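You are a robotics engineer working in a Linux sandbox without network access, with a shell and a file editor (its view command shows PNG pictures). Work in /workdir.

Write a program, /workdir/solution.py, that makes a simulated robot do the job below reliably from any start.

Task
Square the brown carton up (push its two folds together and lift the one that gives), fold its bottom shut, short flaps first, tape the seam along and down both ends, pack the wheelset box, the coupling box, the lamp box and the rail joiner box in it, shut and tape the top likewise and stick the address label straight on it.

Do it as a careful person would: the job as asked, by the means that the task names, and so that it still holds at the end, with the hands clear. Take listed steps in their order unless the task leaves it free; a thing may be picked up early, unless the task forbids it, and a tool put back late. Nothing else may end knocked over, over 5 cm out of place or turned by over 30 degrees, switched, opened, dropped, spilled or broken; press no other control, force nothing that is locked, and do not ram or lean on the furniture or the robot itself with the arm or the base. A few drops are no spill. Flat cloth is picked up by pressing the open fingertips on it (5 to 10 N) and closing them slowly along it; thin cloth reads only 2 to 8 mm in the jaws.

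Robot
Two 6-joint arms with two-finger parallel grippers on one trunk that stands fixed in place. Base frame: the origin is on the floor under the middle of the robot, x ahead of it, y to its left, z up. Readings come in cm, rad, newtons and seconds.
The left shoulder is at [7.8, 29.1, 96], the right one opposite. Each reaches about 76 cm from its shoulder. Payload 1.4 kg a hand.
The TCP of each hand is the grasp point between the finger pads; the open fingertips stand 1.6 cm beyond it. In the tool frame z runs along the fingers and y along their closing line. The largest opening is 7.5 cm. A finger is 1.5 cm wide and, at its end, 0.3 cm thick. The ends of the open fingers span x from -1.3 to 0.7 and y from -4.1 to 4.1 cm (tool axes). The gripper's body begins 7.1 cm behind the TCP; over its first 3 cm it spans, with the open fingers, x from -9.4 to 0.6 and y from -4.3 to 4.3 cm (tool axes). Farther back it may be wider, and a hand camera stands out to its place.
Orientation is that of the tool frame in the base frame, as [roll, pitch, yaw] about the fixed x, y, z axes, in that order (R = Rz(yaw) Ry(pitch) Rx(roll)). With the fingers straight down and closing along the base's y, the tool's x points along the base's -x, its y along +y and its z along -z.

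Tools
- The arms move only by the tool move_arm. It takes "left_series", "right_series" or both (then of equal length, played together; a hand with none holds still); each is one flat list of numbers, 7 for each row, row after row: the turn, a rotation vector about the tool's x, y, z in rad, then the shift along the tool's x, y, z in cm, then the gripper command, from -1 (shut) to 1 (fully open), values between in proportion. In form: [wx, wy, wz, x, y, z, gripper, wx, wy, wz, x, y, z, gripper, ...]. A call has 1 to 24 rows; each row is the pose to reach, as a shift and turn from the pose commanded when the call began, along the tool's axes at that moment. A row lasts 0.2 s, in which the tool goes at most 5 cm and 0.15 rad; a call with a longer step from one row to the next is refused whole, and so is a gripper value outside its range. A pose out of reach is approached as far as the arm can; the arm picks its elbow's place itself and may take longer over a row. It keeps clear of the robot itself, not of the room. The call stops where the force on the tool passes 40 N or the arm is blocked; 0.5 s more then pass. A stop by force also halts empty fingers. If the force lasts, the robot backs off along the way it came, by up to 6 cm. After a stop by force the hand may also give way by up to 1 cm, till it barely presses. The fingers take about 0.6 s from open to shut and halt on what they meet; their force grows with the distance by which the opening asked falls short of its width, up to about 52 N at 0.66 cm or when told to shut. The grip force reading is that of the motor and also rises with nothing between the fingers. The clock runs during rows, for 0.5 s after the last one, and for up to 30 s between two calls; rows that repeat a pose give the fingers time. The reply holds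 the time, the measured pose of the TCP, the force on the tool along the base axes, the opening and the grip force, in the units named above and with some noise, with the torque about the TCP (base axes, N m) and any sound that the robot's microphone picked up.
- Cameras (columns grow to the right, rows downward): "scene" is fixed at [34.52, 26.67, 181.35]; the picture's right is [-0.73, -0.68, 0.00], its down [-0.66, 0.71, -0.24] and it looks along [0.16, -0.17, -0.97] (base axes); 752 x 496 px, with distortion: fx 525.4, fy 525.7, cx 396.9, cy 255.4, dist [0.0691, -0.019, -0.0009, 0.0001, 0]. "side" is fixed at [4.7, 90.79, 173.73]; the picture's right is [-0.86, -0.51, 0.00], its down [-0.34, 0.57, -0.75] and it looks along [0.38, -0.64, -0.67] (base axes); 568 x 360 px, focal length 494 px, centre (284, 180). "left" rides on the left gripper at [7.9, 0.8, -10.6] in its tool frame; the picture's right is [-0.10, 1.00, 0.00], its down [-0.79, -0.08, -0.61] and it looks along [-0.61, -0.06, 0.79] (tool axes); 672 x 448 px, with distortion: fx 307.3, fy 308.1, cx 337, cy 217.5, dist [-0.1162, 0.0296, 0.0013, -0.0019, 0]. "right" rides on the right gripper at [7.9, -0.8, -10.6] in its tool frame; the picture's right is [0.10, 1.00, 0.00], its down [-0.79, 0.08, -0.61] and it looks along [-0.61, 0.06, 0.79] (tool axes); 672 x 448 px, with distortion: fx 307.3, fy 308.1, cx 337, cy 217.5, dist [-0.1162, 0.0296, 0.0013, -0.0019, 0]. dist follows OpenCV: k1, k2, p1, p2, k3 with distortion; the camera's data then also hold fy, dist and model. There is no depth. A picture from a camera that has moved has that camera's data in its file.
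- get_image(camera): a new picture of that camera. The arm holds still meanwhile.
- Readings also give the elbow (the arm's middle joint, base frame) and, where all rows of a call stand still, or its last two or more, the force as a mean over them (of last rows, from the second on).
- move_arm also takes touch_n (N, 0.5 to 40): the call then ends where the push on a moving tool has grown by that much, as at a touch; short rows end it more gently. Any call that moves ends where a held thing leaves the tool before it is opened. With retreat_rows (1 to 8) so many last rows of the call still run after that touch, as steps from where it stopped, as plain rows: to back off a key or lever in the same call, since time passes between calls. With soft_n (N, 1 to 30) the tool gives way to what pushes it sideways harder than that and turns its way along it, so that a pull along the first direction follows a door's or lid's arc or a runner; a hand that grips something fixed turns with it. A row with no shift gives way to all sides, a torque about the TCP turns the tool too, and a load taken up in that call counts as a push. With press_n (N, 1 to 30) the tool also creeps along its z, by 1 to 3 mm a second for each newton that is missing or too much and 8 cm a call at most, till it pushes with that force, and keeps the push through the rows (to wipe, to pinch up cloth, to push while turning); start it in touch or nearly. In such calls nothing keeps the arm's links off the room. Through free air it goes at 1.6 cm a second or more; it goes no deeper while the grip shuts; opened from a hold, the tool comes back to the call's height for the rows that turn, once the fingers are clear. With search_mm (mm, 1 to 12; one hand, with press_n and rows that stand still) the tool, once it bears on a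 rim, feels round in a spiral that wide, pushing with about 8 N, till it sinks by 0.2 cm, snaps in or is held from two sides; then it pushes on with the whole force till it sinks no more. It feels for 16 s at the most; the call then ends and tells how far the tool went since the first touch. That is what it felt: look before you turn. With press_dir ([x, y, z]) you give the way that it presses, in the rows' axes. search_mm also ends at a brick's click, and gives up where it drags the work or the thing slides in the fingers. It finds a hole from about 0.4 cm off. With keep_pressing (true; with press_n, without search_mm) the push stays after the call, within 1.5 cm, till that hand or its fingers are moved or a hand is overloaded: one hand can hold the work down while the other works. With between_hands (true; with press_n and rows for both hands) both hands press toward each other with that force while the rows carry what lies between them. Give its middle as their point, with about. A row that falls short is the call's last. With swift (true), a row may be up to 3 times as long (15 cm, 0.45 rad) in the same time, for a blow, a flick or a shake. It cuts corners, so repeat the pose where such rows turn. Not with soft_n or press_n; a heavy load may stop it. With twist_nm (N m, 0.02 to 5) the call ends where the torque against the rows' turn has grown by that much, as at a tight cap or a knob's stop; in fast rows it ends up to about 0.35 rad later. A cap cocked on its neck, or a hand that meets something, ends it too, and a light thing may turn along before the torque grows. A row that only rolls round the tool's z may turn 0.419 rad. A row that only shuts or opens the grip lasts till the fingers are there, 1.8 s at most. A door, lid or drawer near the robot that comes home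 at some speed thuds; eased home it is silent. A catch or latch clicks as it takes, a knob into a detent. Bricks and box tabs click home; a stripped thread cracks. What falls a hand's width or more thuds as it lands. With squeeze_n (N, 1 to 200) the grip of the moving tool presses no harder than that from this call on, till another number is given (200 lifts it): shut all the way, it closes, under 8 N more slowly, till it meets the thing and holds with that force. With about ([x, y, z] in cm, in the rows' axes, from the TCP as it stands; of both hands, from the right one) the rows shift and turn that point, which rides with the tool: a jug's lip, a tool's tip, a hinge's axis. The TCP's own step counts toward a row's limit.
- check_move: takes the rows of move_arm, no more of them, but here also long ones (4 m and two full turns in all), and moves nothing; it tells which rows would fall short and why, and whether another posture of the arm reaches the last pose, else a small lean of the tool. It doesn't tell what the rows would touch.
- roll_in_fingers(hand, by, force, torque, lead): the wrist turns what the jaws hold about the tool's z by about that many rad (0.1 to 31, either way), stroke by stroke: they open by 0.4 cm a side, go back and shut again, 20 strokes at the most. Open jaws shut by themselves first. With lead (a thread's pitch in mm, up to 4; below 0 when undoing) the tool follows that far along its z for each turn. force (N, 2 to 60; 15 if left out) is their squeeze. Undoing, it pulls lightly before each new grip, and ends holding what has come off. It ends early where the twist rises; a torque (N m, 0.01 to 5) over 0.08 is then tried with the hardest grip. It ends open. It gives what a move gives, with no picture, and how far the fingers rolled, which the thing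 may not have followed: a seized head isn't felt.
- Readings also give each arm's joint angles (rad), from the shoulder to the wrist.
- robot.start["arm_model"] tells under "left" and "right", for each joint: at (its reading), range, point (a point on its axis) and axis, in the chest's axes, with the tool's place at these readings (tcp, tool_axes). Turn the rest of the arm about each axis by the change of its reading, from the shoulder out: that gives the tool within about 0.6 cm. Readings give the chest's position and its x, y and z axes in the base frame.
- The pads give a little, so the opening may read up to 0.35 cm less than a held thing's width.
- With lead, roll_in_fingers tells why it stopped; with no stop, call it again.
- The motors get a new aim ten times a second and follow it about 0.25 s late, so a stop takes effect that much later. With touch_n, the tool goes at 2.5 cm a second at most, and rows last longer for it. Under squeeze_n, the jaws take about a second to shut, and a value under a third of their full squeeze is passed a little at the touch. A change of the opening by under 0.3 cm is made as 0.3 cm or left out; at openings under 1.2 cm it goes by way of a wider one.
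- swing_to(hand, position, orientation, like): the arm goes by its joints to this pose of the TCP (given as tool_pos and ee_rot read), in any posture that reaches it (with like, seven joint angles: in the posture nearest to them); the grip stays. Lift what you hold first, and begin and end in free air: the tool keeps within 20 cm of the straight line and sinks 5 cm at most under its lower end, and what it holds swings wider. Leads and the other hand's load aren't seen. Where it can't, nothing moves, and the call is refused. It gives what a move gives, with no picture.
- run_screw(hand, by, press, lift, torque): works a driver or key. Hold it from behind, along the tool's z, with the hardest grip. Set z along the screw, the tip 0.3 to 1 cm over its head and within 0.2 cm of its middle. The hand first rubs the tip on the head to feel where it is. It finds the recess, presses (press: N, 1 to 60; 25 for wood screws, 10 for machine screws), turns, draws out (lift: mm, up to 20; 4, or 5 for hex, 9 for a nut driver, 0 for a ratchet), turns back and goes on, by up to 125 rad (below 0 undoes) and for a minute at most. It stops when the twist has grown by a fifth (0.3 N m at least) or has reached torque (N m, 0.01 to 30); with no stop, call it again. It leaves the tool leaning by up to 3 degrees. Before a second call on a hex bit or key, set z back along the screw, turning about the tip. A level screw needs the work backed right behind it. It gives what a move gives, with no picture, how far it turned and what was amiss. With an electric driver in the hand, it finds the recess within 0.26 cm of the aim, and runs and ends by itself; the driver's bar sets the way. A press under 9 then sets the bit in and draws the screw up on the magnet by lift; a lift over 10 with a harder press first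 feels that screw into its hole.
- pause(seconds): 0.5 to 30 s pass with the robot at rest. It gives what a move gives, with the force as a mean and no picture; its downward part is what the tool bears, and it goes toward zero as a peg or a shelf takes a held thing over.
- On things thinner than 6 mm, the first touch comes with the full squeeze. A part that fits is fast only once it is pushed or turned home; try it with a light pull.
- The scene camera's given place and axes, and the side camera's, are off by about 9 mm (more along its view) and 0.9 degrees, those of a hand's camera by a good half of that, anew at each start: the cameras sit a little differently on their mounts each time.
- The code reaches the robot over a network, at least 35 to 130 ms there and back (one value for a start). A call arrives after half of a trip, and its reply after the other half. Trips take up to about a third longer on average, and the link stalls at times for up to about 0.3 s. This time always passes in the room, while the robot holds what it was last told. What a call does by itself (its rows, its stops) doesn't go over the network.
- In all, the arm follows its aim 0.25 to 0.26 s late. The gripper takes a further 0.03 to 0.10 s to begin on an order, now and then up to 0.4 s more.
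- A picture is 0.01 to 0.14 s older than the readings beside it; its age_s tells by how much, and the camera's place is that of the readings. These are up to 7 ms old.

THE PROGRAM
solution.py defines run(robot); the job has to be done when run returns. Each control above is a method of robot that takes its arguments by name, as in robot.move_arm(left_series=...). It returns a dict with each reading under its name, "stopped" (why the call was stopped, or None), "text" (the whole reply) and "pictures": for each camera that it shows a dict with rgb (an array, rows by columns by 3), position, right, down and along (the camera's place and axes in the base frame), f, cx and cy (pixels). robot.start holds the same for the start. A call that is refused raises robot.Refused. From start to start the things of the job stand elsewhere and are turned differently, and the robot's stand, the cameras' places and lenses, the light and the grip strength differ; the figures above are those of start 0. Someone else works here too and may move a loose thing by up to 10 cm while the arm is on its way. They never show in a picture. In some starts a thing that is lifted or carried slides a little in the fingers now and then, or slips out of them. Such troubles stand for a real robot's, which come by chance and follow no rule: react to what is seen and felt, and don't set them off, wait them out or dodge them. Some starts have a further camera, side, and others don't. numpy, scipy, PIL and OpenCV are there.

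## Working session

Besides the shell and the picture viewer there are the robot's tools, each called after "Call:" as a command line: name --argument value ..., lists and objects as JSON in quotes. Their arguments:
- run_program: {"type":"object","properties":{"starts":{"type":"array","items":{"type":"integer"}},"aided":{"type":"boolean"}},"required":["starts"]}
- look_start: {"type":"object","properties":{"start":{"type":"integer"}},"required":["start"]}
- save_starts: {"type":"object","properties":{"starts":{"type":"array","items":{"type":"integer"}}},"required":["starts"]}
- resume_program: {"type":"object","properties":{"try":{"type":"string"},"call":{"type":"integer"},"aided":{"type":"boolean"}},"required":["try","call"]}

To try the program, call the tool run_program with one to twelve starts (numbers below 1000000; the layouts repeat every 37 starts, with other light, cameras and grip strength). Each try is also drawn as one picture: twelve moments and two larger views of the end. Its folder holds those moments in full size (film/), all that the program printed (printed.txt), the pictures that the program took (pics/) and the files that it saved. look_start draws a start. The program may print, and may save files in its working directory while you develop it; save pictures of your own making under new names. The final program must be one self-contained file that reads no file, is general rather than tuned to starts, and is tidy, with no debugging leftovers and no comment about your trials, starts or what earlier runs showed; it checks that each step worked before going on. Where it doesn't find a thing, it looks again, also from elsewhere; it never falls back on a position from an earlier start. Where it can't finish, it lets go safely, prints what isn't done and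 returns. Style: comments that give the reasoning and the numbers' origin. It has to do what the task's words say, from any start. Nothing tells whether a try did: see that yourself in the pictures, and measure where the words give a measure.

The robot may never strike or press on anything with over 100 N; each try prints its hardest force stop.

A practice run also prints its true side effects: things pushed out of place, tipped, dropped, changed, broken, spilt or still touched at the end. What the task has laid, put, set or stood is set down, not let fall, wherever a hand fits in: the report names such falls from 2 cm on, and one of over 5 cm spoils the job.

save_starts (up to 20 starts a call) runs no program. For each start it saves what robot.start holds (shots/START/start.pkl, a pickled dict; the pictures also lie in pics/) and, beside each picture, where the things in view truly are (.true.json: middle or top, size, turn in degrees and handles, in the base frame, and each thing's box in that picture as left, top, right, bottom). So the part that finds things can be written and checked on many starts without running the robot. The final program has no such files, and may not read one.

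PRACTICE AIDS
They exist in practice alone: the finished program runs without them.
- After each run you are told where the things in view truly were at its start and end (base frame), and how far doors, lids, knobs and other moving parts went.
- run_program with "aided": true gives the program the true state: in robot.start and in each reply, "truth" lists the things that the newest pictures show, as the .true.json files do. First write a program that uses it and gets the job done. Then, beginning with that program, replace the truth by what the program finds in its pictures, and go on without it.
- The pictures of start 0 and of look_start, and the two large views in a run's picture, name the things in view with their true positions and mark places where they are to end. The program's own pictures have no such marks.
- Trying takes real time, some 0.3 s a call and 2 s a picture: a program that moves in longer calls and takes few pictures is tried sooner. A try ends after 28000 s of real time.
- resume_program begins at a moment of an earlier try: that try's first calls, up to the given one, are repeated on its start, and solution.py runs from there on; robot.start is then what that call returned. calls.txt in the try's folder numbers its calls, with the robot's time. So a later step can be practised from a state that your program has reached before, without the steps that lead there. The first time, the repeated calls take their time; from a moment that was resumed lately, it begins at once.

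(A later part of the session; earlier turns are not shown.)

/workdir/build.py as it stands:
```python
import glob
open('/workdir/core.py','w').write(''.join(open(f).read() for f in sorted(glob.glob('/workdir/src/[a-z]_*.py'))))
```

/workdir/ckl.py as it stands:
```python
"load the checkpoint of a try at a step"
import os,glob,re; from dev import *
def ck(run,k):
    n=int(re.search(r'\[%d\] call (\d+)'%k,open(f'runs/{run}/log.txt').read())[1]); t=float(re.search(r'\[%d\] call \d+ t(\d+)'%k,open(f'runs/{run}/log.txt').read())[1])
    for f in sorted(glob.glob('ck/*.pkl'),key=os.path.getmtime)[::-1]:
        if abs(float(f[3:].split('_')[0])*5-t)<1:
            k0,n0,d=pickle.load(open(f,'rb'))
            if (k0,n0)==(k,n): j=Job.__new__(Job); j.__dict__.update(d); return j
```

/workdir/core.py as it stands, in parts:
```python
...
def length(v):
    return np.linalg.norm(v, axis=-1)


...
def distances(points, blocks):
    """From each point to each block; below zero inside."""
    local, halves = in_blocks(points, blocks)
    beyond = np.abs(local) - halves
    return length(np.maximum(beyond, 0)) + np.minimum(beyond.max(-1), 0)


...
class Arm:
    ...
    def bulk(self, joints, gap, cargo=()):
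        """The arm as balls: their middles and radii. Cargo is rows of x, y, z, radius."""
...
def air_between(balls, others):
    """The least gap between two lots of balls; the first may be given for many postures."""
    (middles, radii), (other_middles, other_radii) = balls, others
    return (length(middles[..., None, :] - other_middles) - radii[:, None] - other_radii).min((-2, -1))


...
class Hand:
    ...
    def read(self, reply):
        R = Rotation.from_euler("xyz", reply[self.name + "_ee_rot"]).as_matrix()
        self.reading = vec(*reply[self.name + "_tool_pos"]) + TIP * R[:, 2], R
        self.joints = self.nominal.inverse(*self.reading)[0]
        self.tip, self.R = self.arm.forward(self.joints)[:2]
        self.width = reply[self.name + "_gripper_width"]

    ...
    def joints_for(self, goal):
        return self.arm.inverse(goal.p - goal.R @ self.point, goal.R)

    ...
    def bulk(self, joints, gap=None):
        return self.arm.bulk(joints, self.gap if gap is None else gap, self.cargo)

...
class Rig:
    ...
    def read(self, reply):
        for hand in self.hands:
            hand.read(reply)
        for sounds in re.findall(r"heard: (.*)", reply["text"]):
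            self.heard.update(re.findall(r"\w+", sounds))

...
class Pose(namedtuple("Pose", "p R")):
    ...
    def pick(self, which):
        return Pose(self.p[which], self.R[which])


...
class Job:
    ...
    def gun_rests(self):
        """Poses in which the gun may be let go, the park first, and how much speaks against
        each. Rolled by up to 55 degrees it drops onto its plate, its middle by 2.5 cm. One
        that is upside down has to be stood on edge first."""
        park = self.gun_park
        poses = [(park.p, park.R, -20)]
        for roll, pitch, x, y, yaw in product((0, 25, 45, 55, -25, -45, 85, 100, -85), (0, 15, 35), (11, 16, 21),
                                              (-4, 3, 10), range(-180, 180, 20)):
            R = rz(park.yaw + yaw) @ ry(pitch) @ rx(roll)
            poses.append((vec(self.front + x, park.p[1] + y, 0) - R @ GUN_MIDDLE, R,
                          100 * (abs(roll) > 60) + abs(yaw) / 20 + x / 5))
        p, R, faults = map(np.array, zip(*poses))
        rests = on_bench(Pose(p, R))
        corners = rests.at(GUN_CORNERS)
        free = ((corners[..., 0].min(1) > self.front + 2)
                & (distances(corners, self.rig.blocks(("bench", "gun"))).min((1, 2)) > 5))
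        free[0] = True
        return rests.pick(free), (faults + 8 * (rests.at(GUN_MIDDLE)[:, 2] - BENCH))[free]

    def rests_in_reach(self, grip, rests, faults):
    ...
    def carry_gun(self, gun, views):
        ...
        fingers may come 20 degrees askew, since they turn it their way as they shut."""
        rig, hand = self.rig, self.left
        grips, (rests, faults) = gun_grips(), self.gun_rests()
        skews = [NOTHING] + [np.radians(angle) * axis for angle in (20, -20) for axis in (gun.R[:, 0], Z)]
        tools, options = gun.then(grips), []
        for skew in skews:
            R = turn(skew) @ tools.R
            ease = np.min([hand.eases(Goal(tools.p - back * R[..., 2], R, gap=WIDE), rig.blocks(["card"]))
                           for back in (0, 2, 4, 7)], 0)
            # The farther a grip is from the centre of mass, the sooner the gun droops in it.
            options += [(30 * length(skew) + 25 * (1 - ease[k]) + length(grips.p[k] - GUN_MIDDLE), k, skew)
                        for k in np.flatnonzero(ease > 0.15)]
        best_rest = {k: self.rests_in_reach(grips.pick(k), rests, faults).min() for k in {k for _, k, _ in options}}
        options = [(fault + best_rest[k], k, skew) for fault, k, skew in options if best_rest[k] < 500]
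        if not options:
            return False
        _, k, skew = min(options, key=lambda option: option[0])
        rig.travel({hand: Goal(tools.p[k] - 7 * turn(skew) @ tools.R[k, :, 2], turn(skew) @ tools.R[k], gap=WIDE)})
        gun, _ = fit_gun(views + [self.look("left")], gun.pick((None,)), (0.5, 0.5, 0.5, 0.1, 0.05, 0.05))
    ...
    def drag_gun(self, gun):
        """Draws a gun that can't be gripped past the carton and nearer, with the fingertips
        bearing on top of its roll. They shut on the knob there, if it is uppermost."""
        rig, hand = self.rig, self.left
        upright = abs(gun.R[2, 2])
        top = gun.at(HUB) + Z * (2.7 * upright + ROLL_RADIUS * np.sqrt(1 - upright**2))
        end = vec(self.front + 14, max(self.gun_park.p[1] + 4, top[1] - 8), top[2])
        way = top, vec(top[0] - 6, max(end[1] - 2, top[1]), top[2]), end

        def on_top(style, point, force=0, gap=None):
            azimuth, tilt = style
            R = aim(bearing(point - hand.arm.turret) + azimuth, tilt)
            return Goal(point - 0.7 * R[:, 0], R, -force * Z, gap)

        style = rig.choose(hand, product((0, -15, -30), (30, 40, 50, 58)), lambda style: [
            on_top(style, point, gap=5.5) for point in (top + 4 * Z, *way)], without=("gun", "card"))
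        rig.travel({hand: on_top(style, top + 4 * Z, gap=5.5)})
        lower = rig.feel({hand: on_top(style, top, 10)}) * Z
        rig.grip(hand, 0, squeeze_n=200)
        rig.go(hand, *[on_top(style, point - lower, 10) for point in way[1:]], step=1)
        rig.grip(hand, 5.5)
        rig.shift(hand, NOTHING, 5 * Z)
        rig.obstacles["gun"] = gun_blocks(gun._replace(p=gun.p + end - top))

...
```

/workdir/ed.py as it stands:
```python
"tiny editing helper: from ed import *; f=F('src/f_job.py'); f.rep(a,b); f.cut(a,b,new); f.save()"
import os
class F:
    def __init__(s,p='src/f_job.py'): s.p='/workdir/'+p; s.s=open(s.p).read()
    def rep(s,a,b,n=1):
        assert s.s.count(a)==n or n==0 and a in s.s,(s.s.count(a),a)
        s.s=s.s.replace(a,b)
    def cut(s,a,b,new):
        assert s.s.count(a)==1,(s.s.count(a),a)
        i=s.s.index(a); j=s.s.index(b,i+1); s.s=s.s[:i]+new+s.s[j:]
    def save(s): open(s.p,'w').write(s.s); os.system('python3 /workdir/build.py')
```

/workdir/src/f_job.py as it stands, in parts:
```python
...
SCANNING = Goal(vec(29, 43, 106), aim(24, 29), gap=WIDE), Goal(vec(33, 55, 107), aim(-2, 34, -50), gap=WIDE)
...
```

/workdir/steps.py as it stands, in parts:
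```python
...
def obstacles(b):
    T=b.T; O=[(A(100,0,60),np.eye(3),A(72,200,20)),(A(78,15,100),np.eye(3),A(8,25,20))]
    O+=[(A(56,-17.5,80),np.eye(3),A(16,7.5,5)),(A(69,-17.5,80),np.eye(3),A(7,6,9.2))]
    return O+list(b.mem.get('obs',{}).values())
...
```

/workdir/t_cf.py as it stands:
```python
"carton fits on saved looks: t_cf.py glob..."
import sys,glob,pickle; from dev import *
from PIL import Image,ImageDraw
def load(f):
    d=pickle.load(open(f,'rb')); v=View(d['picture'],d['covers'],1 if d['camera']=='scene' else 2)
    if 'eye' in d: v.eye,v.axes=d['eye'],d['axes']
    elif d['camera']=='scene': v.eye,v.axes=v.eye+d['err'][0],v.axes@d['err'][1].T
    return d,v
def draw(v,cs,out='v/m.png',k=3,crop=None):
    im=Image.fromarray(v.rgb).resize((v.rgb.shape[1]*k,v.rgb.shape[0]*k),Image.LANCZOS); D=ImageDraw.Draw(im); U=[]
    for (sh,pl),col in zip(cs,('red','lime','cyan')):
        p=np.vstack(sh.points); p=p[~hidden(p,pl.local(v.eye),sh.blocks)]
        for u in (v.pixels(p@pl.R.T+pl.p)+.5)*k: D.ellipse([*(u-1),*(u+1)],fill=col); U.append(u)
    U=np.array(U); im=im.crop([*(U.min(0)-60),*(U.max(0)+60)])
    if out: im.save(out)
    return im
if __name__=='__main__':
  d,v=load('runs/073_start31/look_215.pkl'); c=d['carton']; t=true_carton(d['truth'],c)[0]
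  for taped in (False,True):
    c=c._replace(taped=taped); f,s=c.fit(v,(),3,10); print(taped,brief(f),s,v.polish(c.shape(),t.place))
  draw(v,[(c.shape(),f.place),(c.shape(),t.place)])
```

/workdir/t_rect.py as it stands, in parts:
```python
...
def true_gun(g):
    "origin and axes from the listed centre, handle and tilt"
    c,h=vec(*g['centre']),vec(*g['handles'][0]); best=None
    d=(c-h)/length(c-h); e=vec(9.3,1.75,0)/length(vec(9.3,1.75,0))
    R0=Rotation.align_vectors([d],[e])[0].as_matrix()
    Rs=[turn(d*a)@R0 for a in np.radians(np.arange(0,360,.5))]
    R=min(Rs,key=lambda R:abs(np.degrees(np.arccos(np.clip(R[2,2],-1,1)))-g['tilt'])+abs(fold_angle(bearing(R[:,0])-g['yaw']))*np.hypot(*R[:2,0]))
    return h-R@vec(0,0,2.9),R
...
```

```bash
cd /workdir && cat > p4.py <<'EOF'
from ed import *
f=F()
f.rep('''        upright = abs(gun.R[2, 2])
        top = gun.at(HUB) + Z * (2.7 * upright + ROLL_RADIUS * np.sqrt(1 - upright**2))
''','''        top = gun.at(HUB) + Z * (2.7 * abs(gun.R[2, 2]) + ROLL_RADIUS * length(gun.R[2, :2]))
''')
f.rep('''        return rests.pick(free), (faults + 8 * (rests.at(GUN_MIDDLE)[:, 2] - BENCH))[free]
''','''        # Pointing down, the fingers reach 44 cm.
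        faults += np.maximum(length((rests.at(HANDLE) - self.left.arm.turret)[:, :2]) - 44, 0)
        return rests.pick(free), (faults + 8 * (rests.at(GUN_MIDDLE)[:, 2] - BENCH))[free]
''')
f.rep("abs(yaw) / 20 + x / 5))","abs(yaw) / 15))")
f.save()
f=F('t_rect.py')
f.rep("*np.hypot(*R[:2,0]))","*np.hypot(*R[:2,0])+(3*abs((h+(GUN_CORNERS-HANDLE)@R.T)[:,2].min()-80) if h[2]<100 else 0))")
f.save()
EOF
python3 p4.py; python3 t_fetch.py 2>&1 | tail -80
```

```text
2 front 36 carton [46.5 13.8 91.8] park [44.6 50.  80. ] mid [59.1 28.4 87.3] yaw 128 pitch -21 roll -90
     grip [14.8  0.7  2.9] z [-0.7  0.7  0. ] -> let go at mid [46.6 46.  85.5] yaw -102 pitch 0 roll -25
   SNAG there is no free way for the left hand ['fetch_gun', 'travel']
   41 s, rows 101, worst room 0.06
4 front 40 carton [48.  13.9 91.8] park [49.3 50.  80. ] mid [49.1 36.5 83.3] yaw 36 pitch -4 roll 178
     grip [3.9 0.  4.4] z [0.3 0.  1. ] -> let go at mid [51.3 60.  85. ] yaw 78 pitch 0 roll 100
     grip [11.2  4.2  2.9] z [ 0.7 -0.7  0. ] -> let go at mid [51.3 53.  84.1] yaw 78 pitch 0 roll 25
     grip [0.  0.  1.3] z [ 0.  0. -1.] -> let go at mid [47.7 61.4 82.4] yaw 98 pitch 0 roll 0
   22 s, rows 250, worst room 0.10
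8 front 40 carton [49.  14.2 91.8] park [46. 50. 80.] mid [55.5 38.6 82.4] yaw 7 pitch 0 roll 0
     grip [1.1 0.  1.8] z [ 0.7  0.  -0.7] -> let go at mid [44.4 61.4 82.4] yaw 98 pitch 0 roll -0
   4 s, rows 89, worst room 0.25
13 front 35 carton [45.5 13.8 91.8] park [44.3 50.  80. ] mid [ 35.5 -11.3  89.7] yaw -126 pitch 48 roll -90
     grip [1.4 0.  3.7] z [0.9 0.  0.5] -> let go at mid [51.3 60.  88. ] yaw 58 pitch 35 roll -45
     grip [1.1 0.  1.8] z [ 0.7  0.  -0.7] -> let go at mid [42.7 61.4 82.4] yaw 98 pitch 0 roll -0
   15 s, rows 205, worst room 0.17
15 front 35 carton [45.8 14.2 91.8] park [44.1 50.  80. ] mid [55.3 32.5 88.4] yaw 72 pitch 40 roll -90
     grip [4.6 0.6 2.9] z [0.9 0.5 0. ] -> let go at mid [46.1 60.  85.5] yaw 68 pitch 0 roll -25
     grip [1.1 0.  1.8] z [ 0.7  0.  -0.7] -> let go at mid [40.6 60.9 82.4] yaw 108 pitch -0 roll -0
   8 s, rows 173, worst room 0.05
17 front 35 carton [45.8 13.8 91.8] park [44.1 50.  80. ] mid [55.8 31.1 87.3] yaw 106 pitch -21 roll -90
     dragged to mid [50.2 52.  87.3] yaw 106 pitch -21 roll -90
     grip [3.1 0.  1.4] z [-0.3  0.  -1. ] -> let go at mid [42.5 61.4 82.4] yaw 98 pitch -0 roll -0
   7 s, rows 165, worst room 0.04
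18 front 35 carton [45.5 13.4 91.8] park [44.2 52.  80. ] mid [57.6 52.6 87.3] yaw 171 pitch -21 roll -90
     grip [2.7 0.  1.5] z [-0.5  0.  -0.9] -> let go at mid [46.2 48.  82.4] yaw 103 pitch 0 roll 0
     grip [0.  0.  1.3] z [ 0.  0. -1.] -> let go at mid [41.7 63.2 82.4] yaw 103 pitch 0 roll 0
   11 s, rows 179, worst room 0.16
23 front 35 carton [45.7 13.4 91.8] park [44.2 50.  80. ] mid [51.6 61.4 82.4] yaw 168 pitch 0 roll 0
     dragged to mid [51.1 56.1 82.4] yaw 168 pitch 0 roll 0
     grip [2.7 0.  1.5] z [-0.5  0.  -0.9] -> let go at mid [46.2 46.  82.4] yaw 118 pitch 0 roll -0
     grip [0.  0.  1.3] z [ 0.  0. -1.] -> let go at mid [42.6 61.4 82.4] yaw 98 pitch 0 roll 0
   7 s, rows 219, worst room 0.06
26 front 35 carton [45.7 13.6 91.8] park [44. 50. 80.] mid [42.  35.5 82.9] yaw 5 pitch -13 roll 90
     grip [11.2  4.2  2.9] z [ 0.7 -0.7  0. ] -> let go at mid [46.  53.  84.1] yaw 98 pitch -0 roll 25
     grip [0.  0.  1.3] z [ 0.  0. -1.] -> let go at mid [42.3 61.4 82.4] yaw 98 pitch 0 roll 0
   11 s, rows 177, worst room 0.19
0 front 41 carton [47.6 13.9 91.8] park [48.4 50.  80. ] mid [59.  35.1 84.5] yaw 125 pitch -0 roll 90
     grip [14.2  4.6  2.9] z [-0.5 -0.9  0. ] -> let go at mid [51.9 53.  84.1] yaw 98 pitch 0 roll 25
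     grip [0.  0.  1.3] z [ 0.  0. -1.] -> let go at mid [46.8 61.4 82.4] yaw 98 pitch 0 roll 0
   5 s, rows 168, worst room 0.11
6 front 35 carton [45.5 14.1 91.8] park [44.3 50.  80. ] mid [59.6 15.2 83.1] yaw -130 pitch 0 roll -180
     dragged to mid [52.1 53.6 83.1] yaw -130 pitch 0 roll -180
     grip [2.7 0.  4.3] z [-0.5  0.   0.9] -> let go at mid [46.3 60.  88. ] yaw 98 pitch 15 roll 100
     grip [11.2  4.2  2.9] z [ 0.7 -0.7  0. ] -> let go at mid [46.3 53.  84.1] yaw 98 pitch 0 roll 25
     grip [0.  0.  1.3] z [ 0.  0. -1.] -> let go at mid [42.7 61.4 82.4] yaw 98 pitch 0 roll 0
   32 s, rows 355, worst room -0.04
17 front 35 carton [45.8 13.8 91.8] park [44.1 50.  80. ] mid [74.2 28.5 82.4] yaw 94 pitch 0 roll 0
     dragged to mid [51.6 52.7 82.4] yaw 94 pitch 0 roll 0
     grip [0.  0.  1.3] z [ 0.  0. -1.] -> let go at mid [42.5 61.4 82.4] yaw 98 pitch 0 roll 0
   5 s, rows 171, worst room 0.14
17 front 35 carton [45.8 13.8 91.8] park [44.1 50.  80. ] mid [71.8 35.1 82.4] yaw 106 pitch 0 roll 0
     dragged to mid [51.8 53.2 82.4] yaw 106 pitch 0 roll 0
     grip [0.4 0.  1.4] z [ 0.3  0.  -1. ] -> let go at mid [42.5 61.4 82.4] yaw 98 pitch 0 roll 0
   4 s, rows 163, worst room 0.19
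18 front 35 carton [45.5 13.4 91.8] park [44.2 52.  80. ] mid [65.5 49.  82.4] yaw 180 pitch 0 roll 0
     dragged to mid [50.7 58.5 82.4] yaw 180 pitch 0 roll 0
     dragged to mid [50.7 58.5 82.4] yaw 180 pitch 0 roll 0
     dragged to mid [50.7 58.5 82.4] yaw 180 pitch 0 roll 0
     dragged to mid [50.7 58.5 82.4] yaw 180 pitch 0 roll 0
     dragged to mid [50.7 58.5 82.4] yaw 180 pitch 0 roll 0
     dragged to mid [50.7 58.5 82.4] yaw 180 pitch 0 roll 0
     dragged to mid [50.7 58.5 82.4] yaw 180 pitch 0 roll 0
     dragged to mid [50.7 58.5 82.4] yaw 180 pitch 0 roll 0
   SNAG the gun can't be got back to its place ['fetch_gun']
   7 s, rows 489, worst room 0.27
```

```bash
cd /workdir && cat > p5.py <<'EOF'
from ed import *
f=F()
f.rep('''        end = vec(self.front + 14, max(self.gun_park.p[1] + 4, top[1] - 8), top[2])
        way = top, vec(top[0] - 6, max(end[1] - 2, top[1]), top[2]), end
''','''        clear = self.gun_park.p[1] - 15 - gun.at(GUN_CORNERS)[:, 1].min()
        end = vec(self.front + 9, top[1] + clear, top[2])
        way = top, top + (-4, max(clear, 0), 0), end
''')
f.rep('''                           for back in (0, 2, 4, 7)], 0)
''','''                           for back in (0, 2, 4, 7)], 0)
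            ease *= hand.joints_for(Goal(tools.p + 4 * Z, R))[1] > 0
''')
f.save()
EOF
python3 p5.py; cat > t_dbg.py <<'EOF'
import sys; sys.argv=['x','0']
exec(open('t_fetch.py').read())
L=j.left; print(np.degrees(L.joints),L.tip,L.R,L.gap,L.width); mid,rad=L.bulk(L.joints)
for k,b in j.rig.obstacles.items(): print(k,(distances(mid,b)-rad[:,None]).min(0))
print(np.degrees(L.joints_for(SCANNING[0])[0]), air_between((mid,rad),j.right.bulk(j.right.joints)))
EOF
python3 t_dbg.py
```

```text
2 front 36 carton [46.5 13.8 91.8] park [44.6 50.  80. ] mid [59.1 28.4 87.3] yaw 128 pitch -21 roll -90
     grip [14.8  0.7  2.9] z [-0.7  0.7  0. ] -> let go at mid [46.6 46.  85.5] yaw -102 pitch 0 roll -25
   SNAG there is no free way for the left hand ['fetch_gun', 'travel']
   44 s, rows 101, worst room 0.06
[ -6.7  14.4 169.6 -74.9 119.6  82.7] [42.1 39.3 87.5] [[ 0.5 -0.4  0.8]
 [-0.8  0.1  0.6]
 [-0.3 -0.9 -0.3]] 7.5 7.5
bench [3.6]
trunk [ 7.  53.4  2.7]
card [20.9]
board [30.6]
label [42.6]
wheelset box [33.7]
coupling box [42.9]
lamp box [37.4]
rail joiner box [46.]
carton [2.5]
gun [12.3  4.3  3.6  3.3  2.7  1. ]
[-30.1 -17.6  99.4  68.8  89.2  -4. ] 55.76713549192286
```

```bash
cd /workdir; ls; wc -l src/*.py; cat solution.py; cat dev.py; cat x6.py
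```

```text
__pycache__
aik.py
build.py
ck
ckl.py
core.py
crop.py
d0.txt
d1.txt
dev.py
dry0.txt
dry1.txt
e.py
e1.py
ed.py
fake.py
fitk.py
geo.py
gt.pkl
kin.py
last.sh
layouts.pkl
lib.py
model.pkl
mont.py
p1.py
p2.py
p3.py
p4.py
p5.py
pics
plan.py
r1.py
reach1.py
reach2.py
reach3.py
reach4.py
reach5.py
runs
s1.py
s2.py
s3.py
s4.py
s5.py
s6.py
shots
solution.py
solution_dev.py
src
src_083
src_bak_ctx7
start0
states
steps.py
t1.py
t_ba.py
t_ba2.py
t_ba3.py
t_bar.py
t_body.py
t_body2.py
t_bx.py
t_cal.py
t_cal2.py
t_cal3.py
t_cf.py
t_cf2.py
t_cf3.py
t_cf4.py
t_col.py
t_dbg.py
t_depth.py
t_fetch.py
t_find.py
t_flat.py
t_gt.py
t_gt2.py
t_hand.py
t_lay.py
t_ov.py
t_path.py
t_pk.py
t_pk2.py
t_pose.py
t_pose2.py
t_pose3.py
t_rect.py
t_rip.py
t_rip2.py
t_rol.py
t_scan.py
t_sf.py
t_show.py
t_slip.py
t_static.py
t_su.py
t_tab.py
t_w.py
t_x.py
tab.py
tab2.py
tab3.py
tab4.py
tops.py
tr.py
util.py
v
vis.py
x1.py
x2.py
x3.py
x4.py
x5.py
x6.py
x7.py
   144 src/a_base.py
   173 src/b_arm.py
   278 src/c_rig.py
   422 src/d_vision.py
   121 src/e_calib.py
   155 src/e_gun.py
  1237 src/f_job.py
  2530 total
import sys; sys.path.insert(0,'/workdir')
import dev,x7
def run(robot): dev.go(robot,x7.Hub)
"""Development harness: checkpoints, truth comparison, optional truth override."""
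import os, sys, pickle, time, traceback, numpy as np
import core
from core import *
np.set_printoptions(precision=1,suppress=True,linewidth=200)
class Tap:
    "counts calls, keeps the newest truth"
    def __init__(s,robot): s.r=robot; s.start=robot.start; s.n=0; s.T={}; s.fresh={}; s.t=robot.start.get('t',0); s.last=robot.start; s.take(robot.start)
    def take(s,r):
        t=r.get('truth')
        if t is not None:
            things={x['name'].replace('brown carton ',''):x for x in (t.get('things',[]) if isinstance(t,dict) else t)}
            s.T.update(things); s.fresh=things
        if 'left_tool_pos' in r: s.last=r; s.t=r['t']
    def __getattr__(s,k):
        f=getattr(s.r,k)
        if k=='Refused': return f
        def call(**kw):
            r=f(**kw); s.n+=1; s.take(r)
            if k=='get_image': s.pic=r['pictures'][kw['camera']]
            else:
                odd=[l[:110] for l in r['text'].split('\n') if not l.startswith(('t:','left_','right_','chest','heard: rip','heard: snap','stops so far')) and 'joints allow' not in l and l.strip()]
                if odd: print('   !!',s.n,odd)
            return r
        return call
def true_carton(T,like):
    "Carton from the listed parts, in the attitude of `like`"
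    ang=lambda n:T[n]['now'] if n in T else None
    th=next((T[n]['now'] for n in('left wall','right wall') if n in T),None)
    if th is None: th=180-T['back wall']['now'] if 'back wall' in T else 90
    u,v,w=Y,Z,X; d=-u*cos(th)+v*sin(th); P=[];W=[]
    mids={'front':-d*MID_X,'back':d*MID_X,'left':u*MID_Y,'right':-u*MID_Y}
    for k,m in mids.items():
        n='brown carton' if k=='front' else k+' wall'
        if n in T: P.append(m); W.append(T[n]['centre'])
        for e,sg in(('bottom',-1),('top',1)):
            n=f'{k} {e} flap'
            if n in T: P.append(m+w*sg*(4.6 if k in('front','back') else 4.25)); W.append(T[n]['pivot'])
    if len(P)<3: return None
    P,W=np.array(P),np.array(W,float); R=Rotation.align_vectors(W-W.mean(0),P-P.mean(0))[0].as_matrix(); c=W.mean(0)-R@P.mean(0)
    yaw=bearing(R@u)-90; Q=rz(yaw); own=Q@ry(-90) if like.lying else Q
    e='top' if like.foot_shut else 'bottom'; sg=1 if e=='top' else -1
    tilt=np.degrees(np.arccos(np.clip((R@w*sg)@own[:,2],-1,1))); bk=(R@v)@own[:,0]>0
    f=lambda k,old:T.get(f'{k} {e} flap',{'now':np.nan})['now']
    return Carton(Place(c,yaw),like.lying,like.foot_shut,(th-90)*(1 if bk else -1),f('front' if bk else 'back',like.near),f('back' if bk else 'front',like.far),f('left',like.left),f('right',like.right)),tilt
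def brief(c): return '%s %.0f s%.0f n%.0f f%.0f l%.0f r%.0f'%(c.place.p,c.place.yaw,*c[3:8])
TRUE={'board':'spares board','label':'address label','gun':'red tape gun','flat carton':'brown carton'}
class Dev(Job):
    override=False; verbose=True
    def look(s,camera='scene'):
        v=super().look(camera); r=s.robot
        pickle.dump(dict(n=r.n,camera=camera,picture=r.pic,truth=r.fresh,covers=v.covers,eye=v.eye,axes=v.axes,errors=s.errors,joints={h.name:h.joints for h in s.rig.hands},carton=s.carton,places=dict(s.places),stage=getattr(s,'stage',''),by=traceback.extract_stack()[-2].name,
                         hands={h.name:(h.tip,h.R,h.width) for h in s.rig.hands}),open('look_%03d.pkl'%r.n,'wb'))
        return v
    def calibrate(s,scene):
        super().calibrate(scene); T=s.robot.T; E=[]
        for k,p in s.places.items():
            t=T.get(TRUE.get(k,k))
            if t: E.append((p.p-(t['handles'][0] if k=='gun' else t['centre']))[:2])
        print('## calibrated: things off',np.mean(E,0),'sd',np.std(E,0),'zeros',*[np.degrees(s.errors[h][:6]).round().astype(int) for h in('left','right')])
    def gun_offset(s):
        r=super().gun_offset(); print('    gun offset',r[0].round(2).tolist(),'%.2f'%r[1]); return r
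    def clear_hands(s): print('   snag at call',s.robot.n); super().clear_hands()
    def note(s,name,place):
        super().note(name,place); t=s.robot.fresh.get(TRUE.get(name,name))
        if t and s.verbose and traceback.extract_stack()[-2].name=='spot':
            p=t['handles'][0] if name=='gun' else t['centre']; print('   ',name,place.p[:2],round(place.yaw),'err',(place.p-p)[:2])
    def see_carton(s,*unknown):
        like=s.carton
        try: super().see_carton(*unknown); like=s.carton
        except Snag as e:
            if not s.override: raise
            print('   VISION',e)
        t=true_carton(s.robot.fresh,like)
        if t:
            print('   ',s.robot.n,'true',brief(t[0]),'tilt %.0f'%t[1],'| err',(s.carton.place.p-t[0].place.p)[:2],'%.0f'%(s.carton.place.yaw-t[0].place.yaw),*['%s%+.0f'%(k[0],getattr(s.carton,k)-getattr(t[0],k)) for k in unknown])
            if s.override:
                if t[1]>12: raise Snag('wrong attitude')
                if s.carton.place.differs(t[0].grounded().place,.8,3): s.note_carton(s.carton._replace(place=t[0].place))
                s.note_carton(s.carton._replace(**{k:getattr(t[0],k) for k in unknown if np.isfinite(getattr(t[0],k))}))
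LOG=[]
def _send(rig,goals,_orig=Rig.send,**kw):
    h0=Counter(rig.heard)
    try: return _orig(rig,goals,**kw)
    finally:
        tap=rig.robot
        if isinstance(tap,Tap):
            by=[f for f in traceback.extract_stack()[:-1] if f.name not in('move','go','shift','grip','follow','fold','stroke','squeeze','settle')]
            rec=dict(n=tap.n,by=f'{by[-1].name}:{by[-1].lineno}',heard=dict(rig.heard-h0),T=dict(tap.fresh),t=tap.t,carton=getattr(rig,'job',None) and rig.job.carton,
                hands={h.name[0]:dict(goal=goals[h][-1] if h in goals else None,p=h.p,R=h.R,tip=h.tip,cmd=h.command,w=h.width,F=vec(*tap.last[h.name+'_ft_force'])) for h in rig.hands})
            with open('trace.pkl','ab') as f: pickle.dump(rec,f)
Rig.send=_send
def key(r): return np.r_[r['t']*.2,r['left_tool_pos'],r['right_tool_pos']]
class Log:
    "everything goes to log.txt; only snags reach the tool's reply"
    def __init__(s): s.f=open('log.txt','w'); s.out=sys.stdout; s.line=''; s.stage=''
    def write(s,t):
        s.f.write(t); s.f.flush(); s.line+=t
        while '\n' in s.line:
            l,s.line=s.line.split('\n',1)
            if l.startswith('['): s.stage=l.split(']')[0]+']'
            if l.startswith(('Once','FAILED','end','While','##')): s.out.write(s.stage+' '+l.replace('Once more, since ','')[:220]+'\n')
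    def flush(s): pass
def go(robot,*a,**k):
    sys.stdout=log=Log()
    try: go_(robot,*a,**k)
    finally: sys.stdout=log.out
def go_(robot,cls=Dev,until=None,first=None):
    tap=Tap(robot); job=cls(tap); k0=0; t0=time.time()
    if robot.start['t']>0:
        f=min(os.listdir('/workdir/ck'),key=lambda f:length(vec(*map(float,f[:-4].split('_')))-key(robot.start))-1e-10*(os.path.getmtime('/workdir/ck/'+f)-1.79e9))
        k0,tap.n,d=pickle.load(open('/workdir/ck/'+f,'rb')); d['robot']=d['rig'].robot=tap; job.__dict__.update(d)
    job.rig.job=job
    for h in job.rig.hands:
        if not hasattr(h,'holds'): h.take(None,(),None)
    for k,(name,step) in enumerate(job.steps()):
        if k<k0: continue
        if k==until: break
        if k>k0:
            job.rig.pause(.5); job.rig.robot=job.rig.job=None; d={a:b for a,b in job.__dict__.items() if a!='robot'}
            pickle.dump((k,tap.n,d),open('/workdir/ck/'+'_'.join('%.2f'%x for x in key(tap.last))+'.pkl','wb')); job.rig.robot=tap; job.rig.job=job
        print(f'[{k}] call {tap.n} t{tap.t:.0f} {name}'); job.stage=name
        try: job.attempt(step) if hasattr(job,'attempt') else step()
        except Exception as e:
            print('FAILED at call',tap.n,repr(e),[f'{f.name}:{f.lineno}' for f in traceback.extract_tb(e.__traceback__)[1:]])
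            if hasattr(job,'give_up'): job.give_up()
            traceback.print_exc(file=sys.stdout); job.look(); job.look('left'); job.look('right')
            t=job.carton and true_carton(tap.T,job.carton)
            if t: print('true',brief(t[0]),t[1])
            break
    print('end call',tap.n,'t',tap.t,'real %.0f s'%(time.time()-t0))
"drop experiment: the gun is let go at a chosen point of its way"
from dev import *
import dev, re
PLAN={0:(1,.35),2:(1,.55),4:(1,.75),6:(1,1.),8:(2,.3),11:(2,.6),13:(2,1.),15:(3,.1),17:(3,.3),18:(3,.5),23:(3,.7),26:(1,.9)}
class Dropped(Exception): pass
class Drop(Dev):
    def steps(s): return super().steps()[:6]+[('drop',s.drop),('recover',s.recover)]
    def drop(s):
        n=int(re.search(r'start(\d+)',os.getcwd()+os.path.realpath('log.txt'))[1]) if 'start' in os.getcwd() else None
        if n is None:
            import util; n=min(PLAN,key=lambda n:length(vec(*util.load(n)['pictures']['scene']['position'])-vec(*s.robot.start['pictures']['scene']['position'])))
        k,f=PLAN[n]; count=[0]; old=Rig.send; print('## drop plan',n,k,f)
        def send(rig,goals,**kw):
            if s.left.holds=='gun' and s.left in goals and traceback.extract_stack()[-2].name=='travel':
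                count[0]+=1; s.look('left')
                if count[0]==k:
                    rows=goals[s.left]; i=int(f*(len(rows)-1)); rows=rows+rows[-1:]*3
                    old(rig,{s.left:rows[:i]+[g._replace(gap=WIDE) for g in rows[i:i+3]]}); print('## dropped at roller',rows[i].p,'nose',rows[i].R[:,0]); raise Dropped()
            return old(rig,goals,**kw)
        Rig.send=send
        try: s.tape()
        except Dropped: pass
        finally: Rig.send=old
        s.left.let_go(); s.rig.pause(1); s.note('gun',s.gun_park); s.clear_hands(); s.rest(); s.look(); s.look('left')
        g=s.robot.T.get('red tape gun'); print('## gun',g)
    def recover(s): s.look()
```

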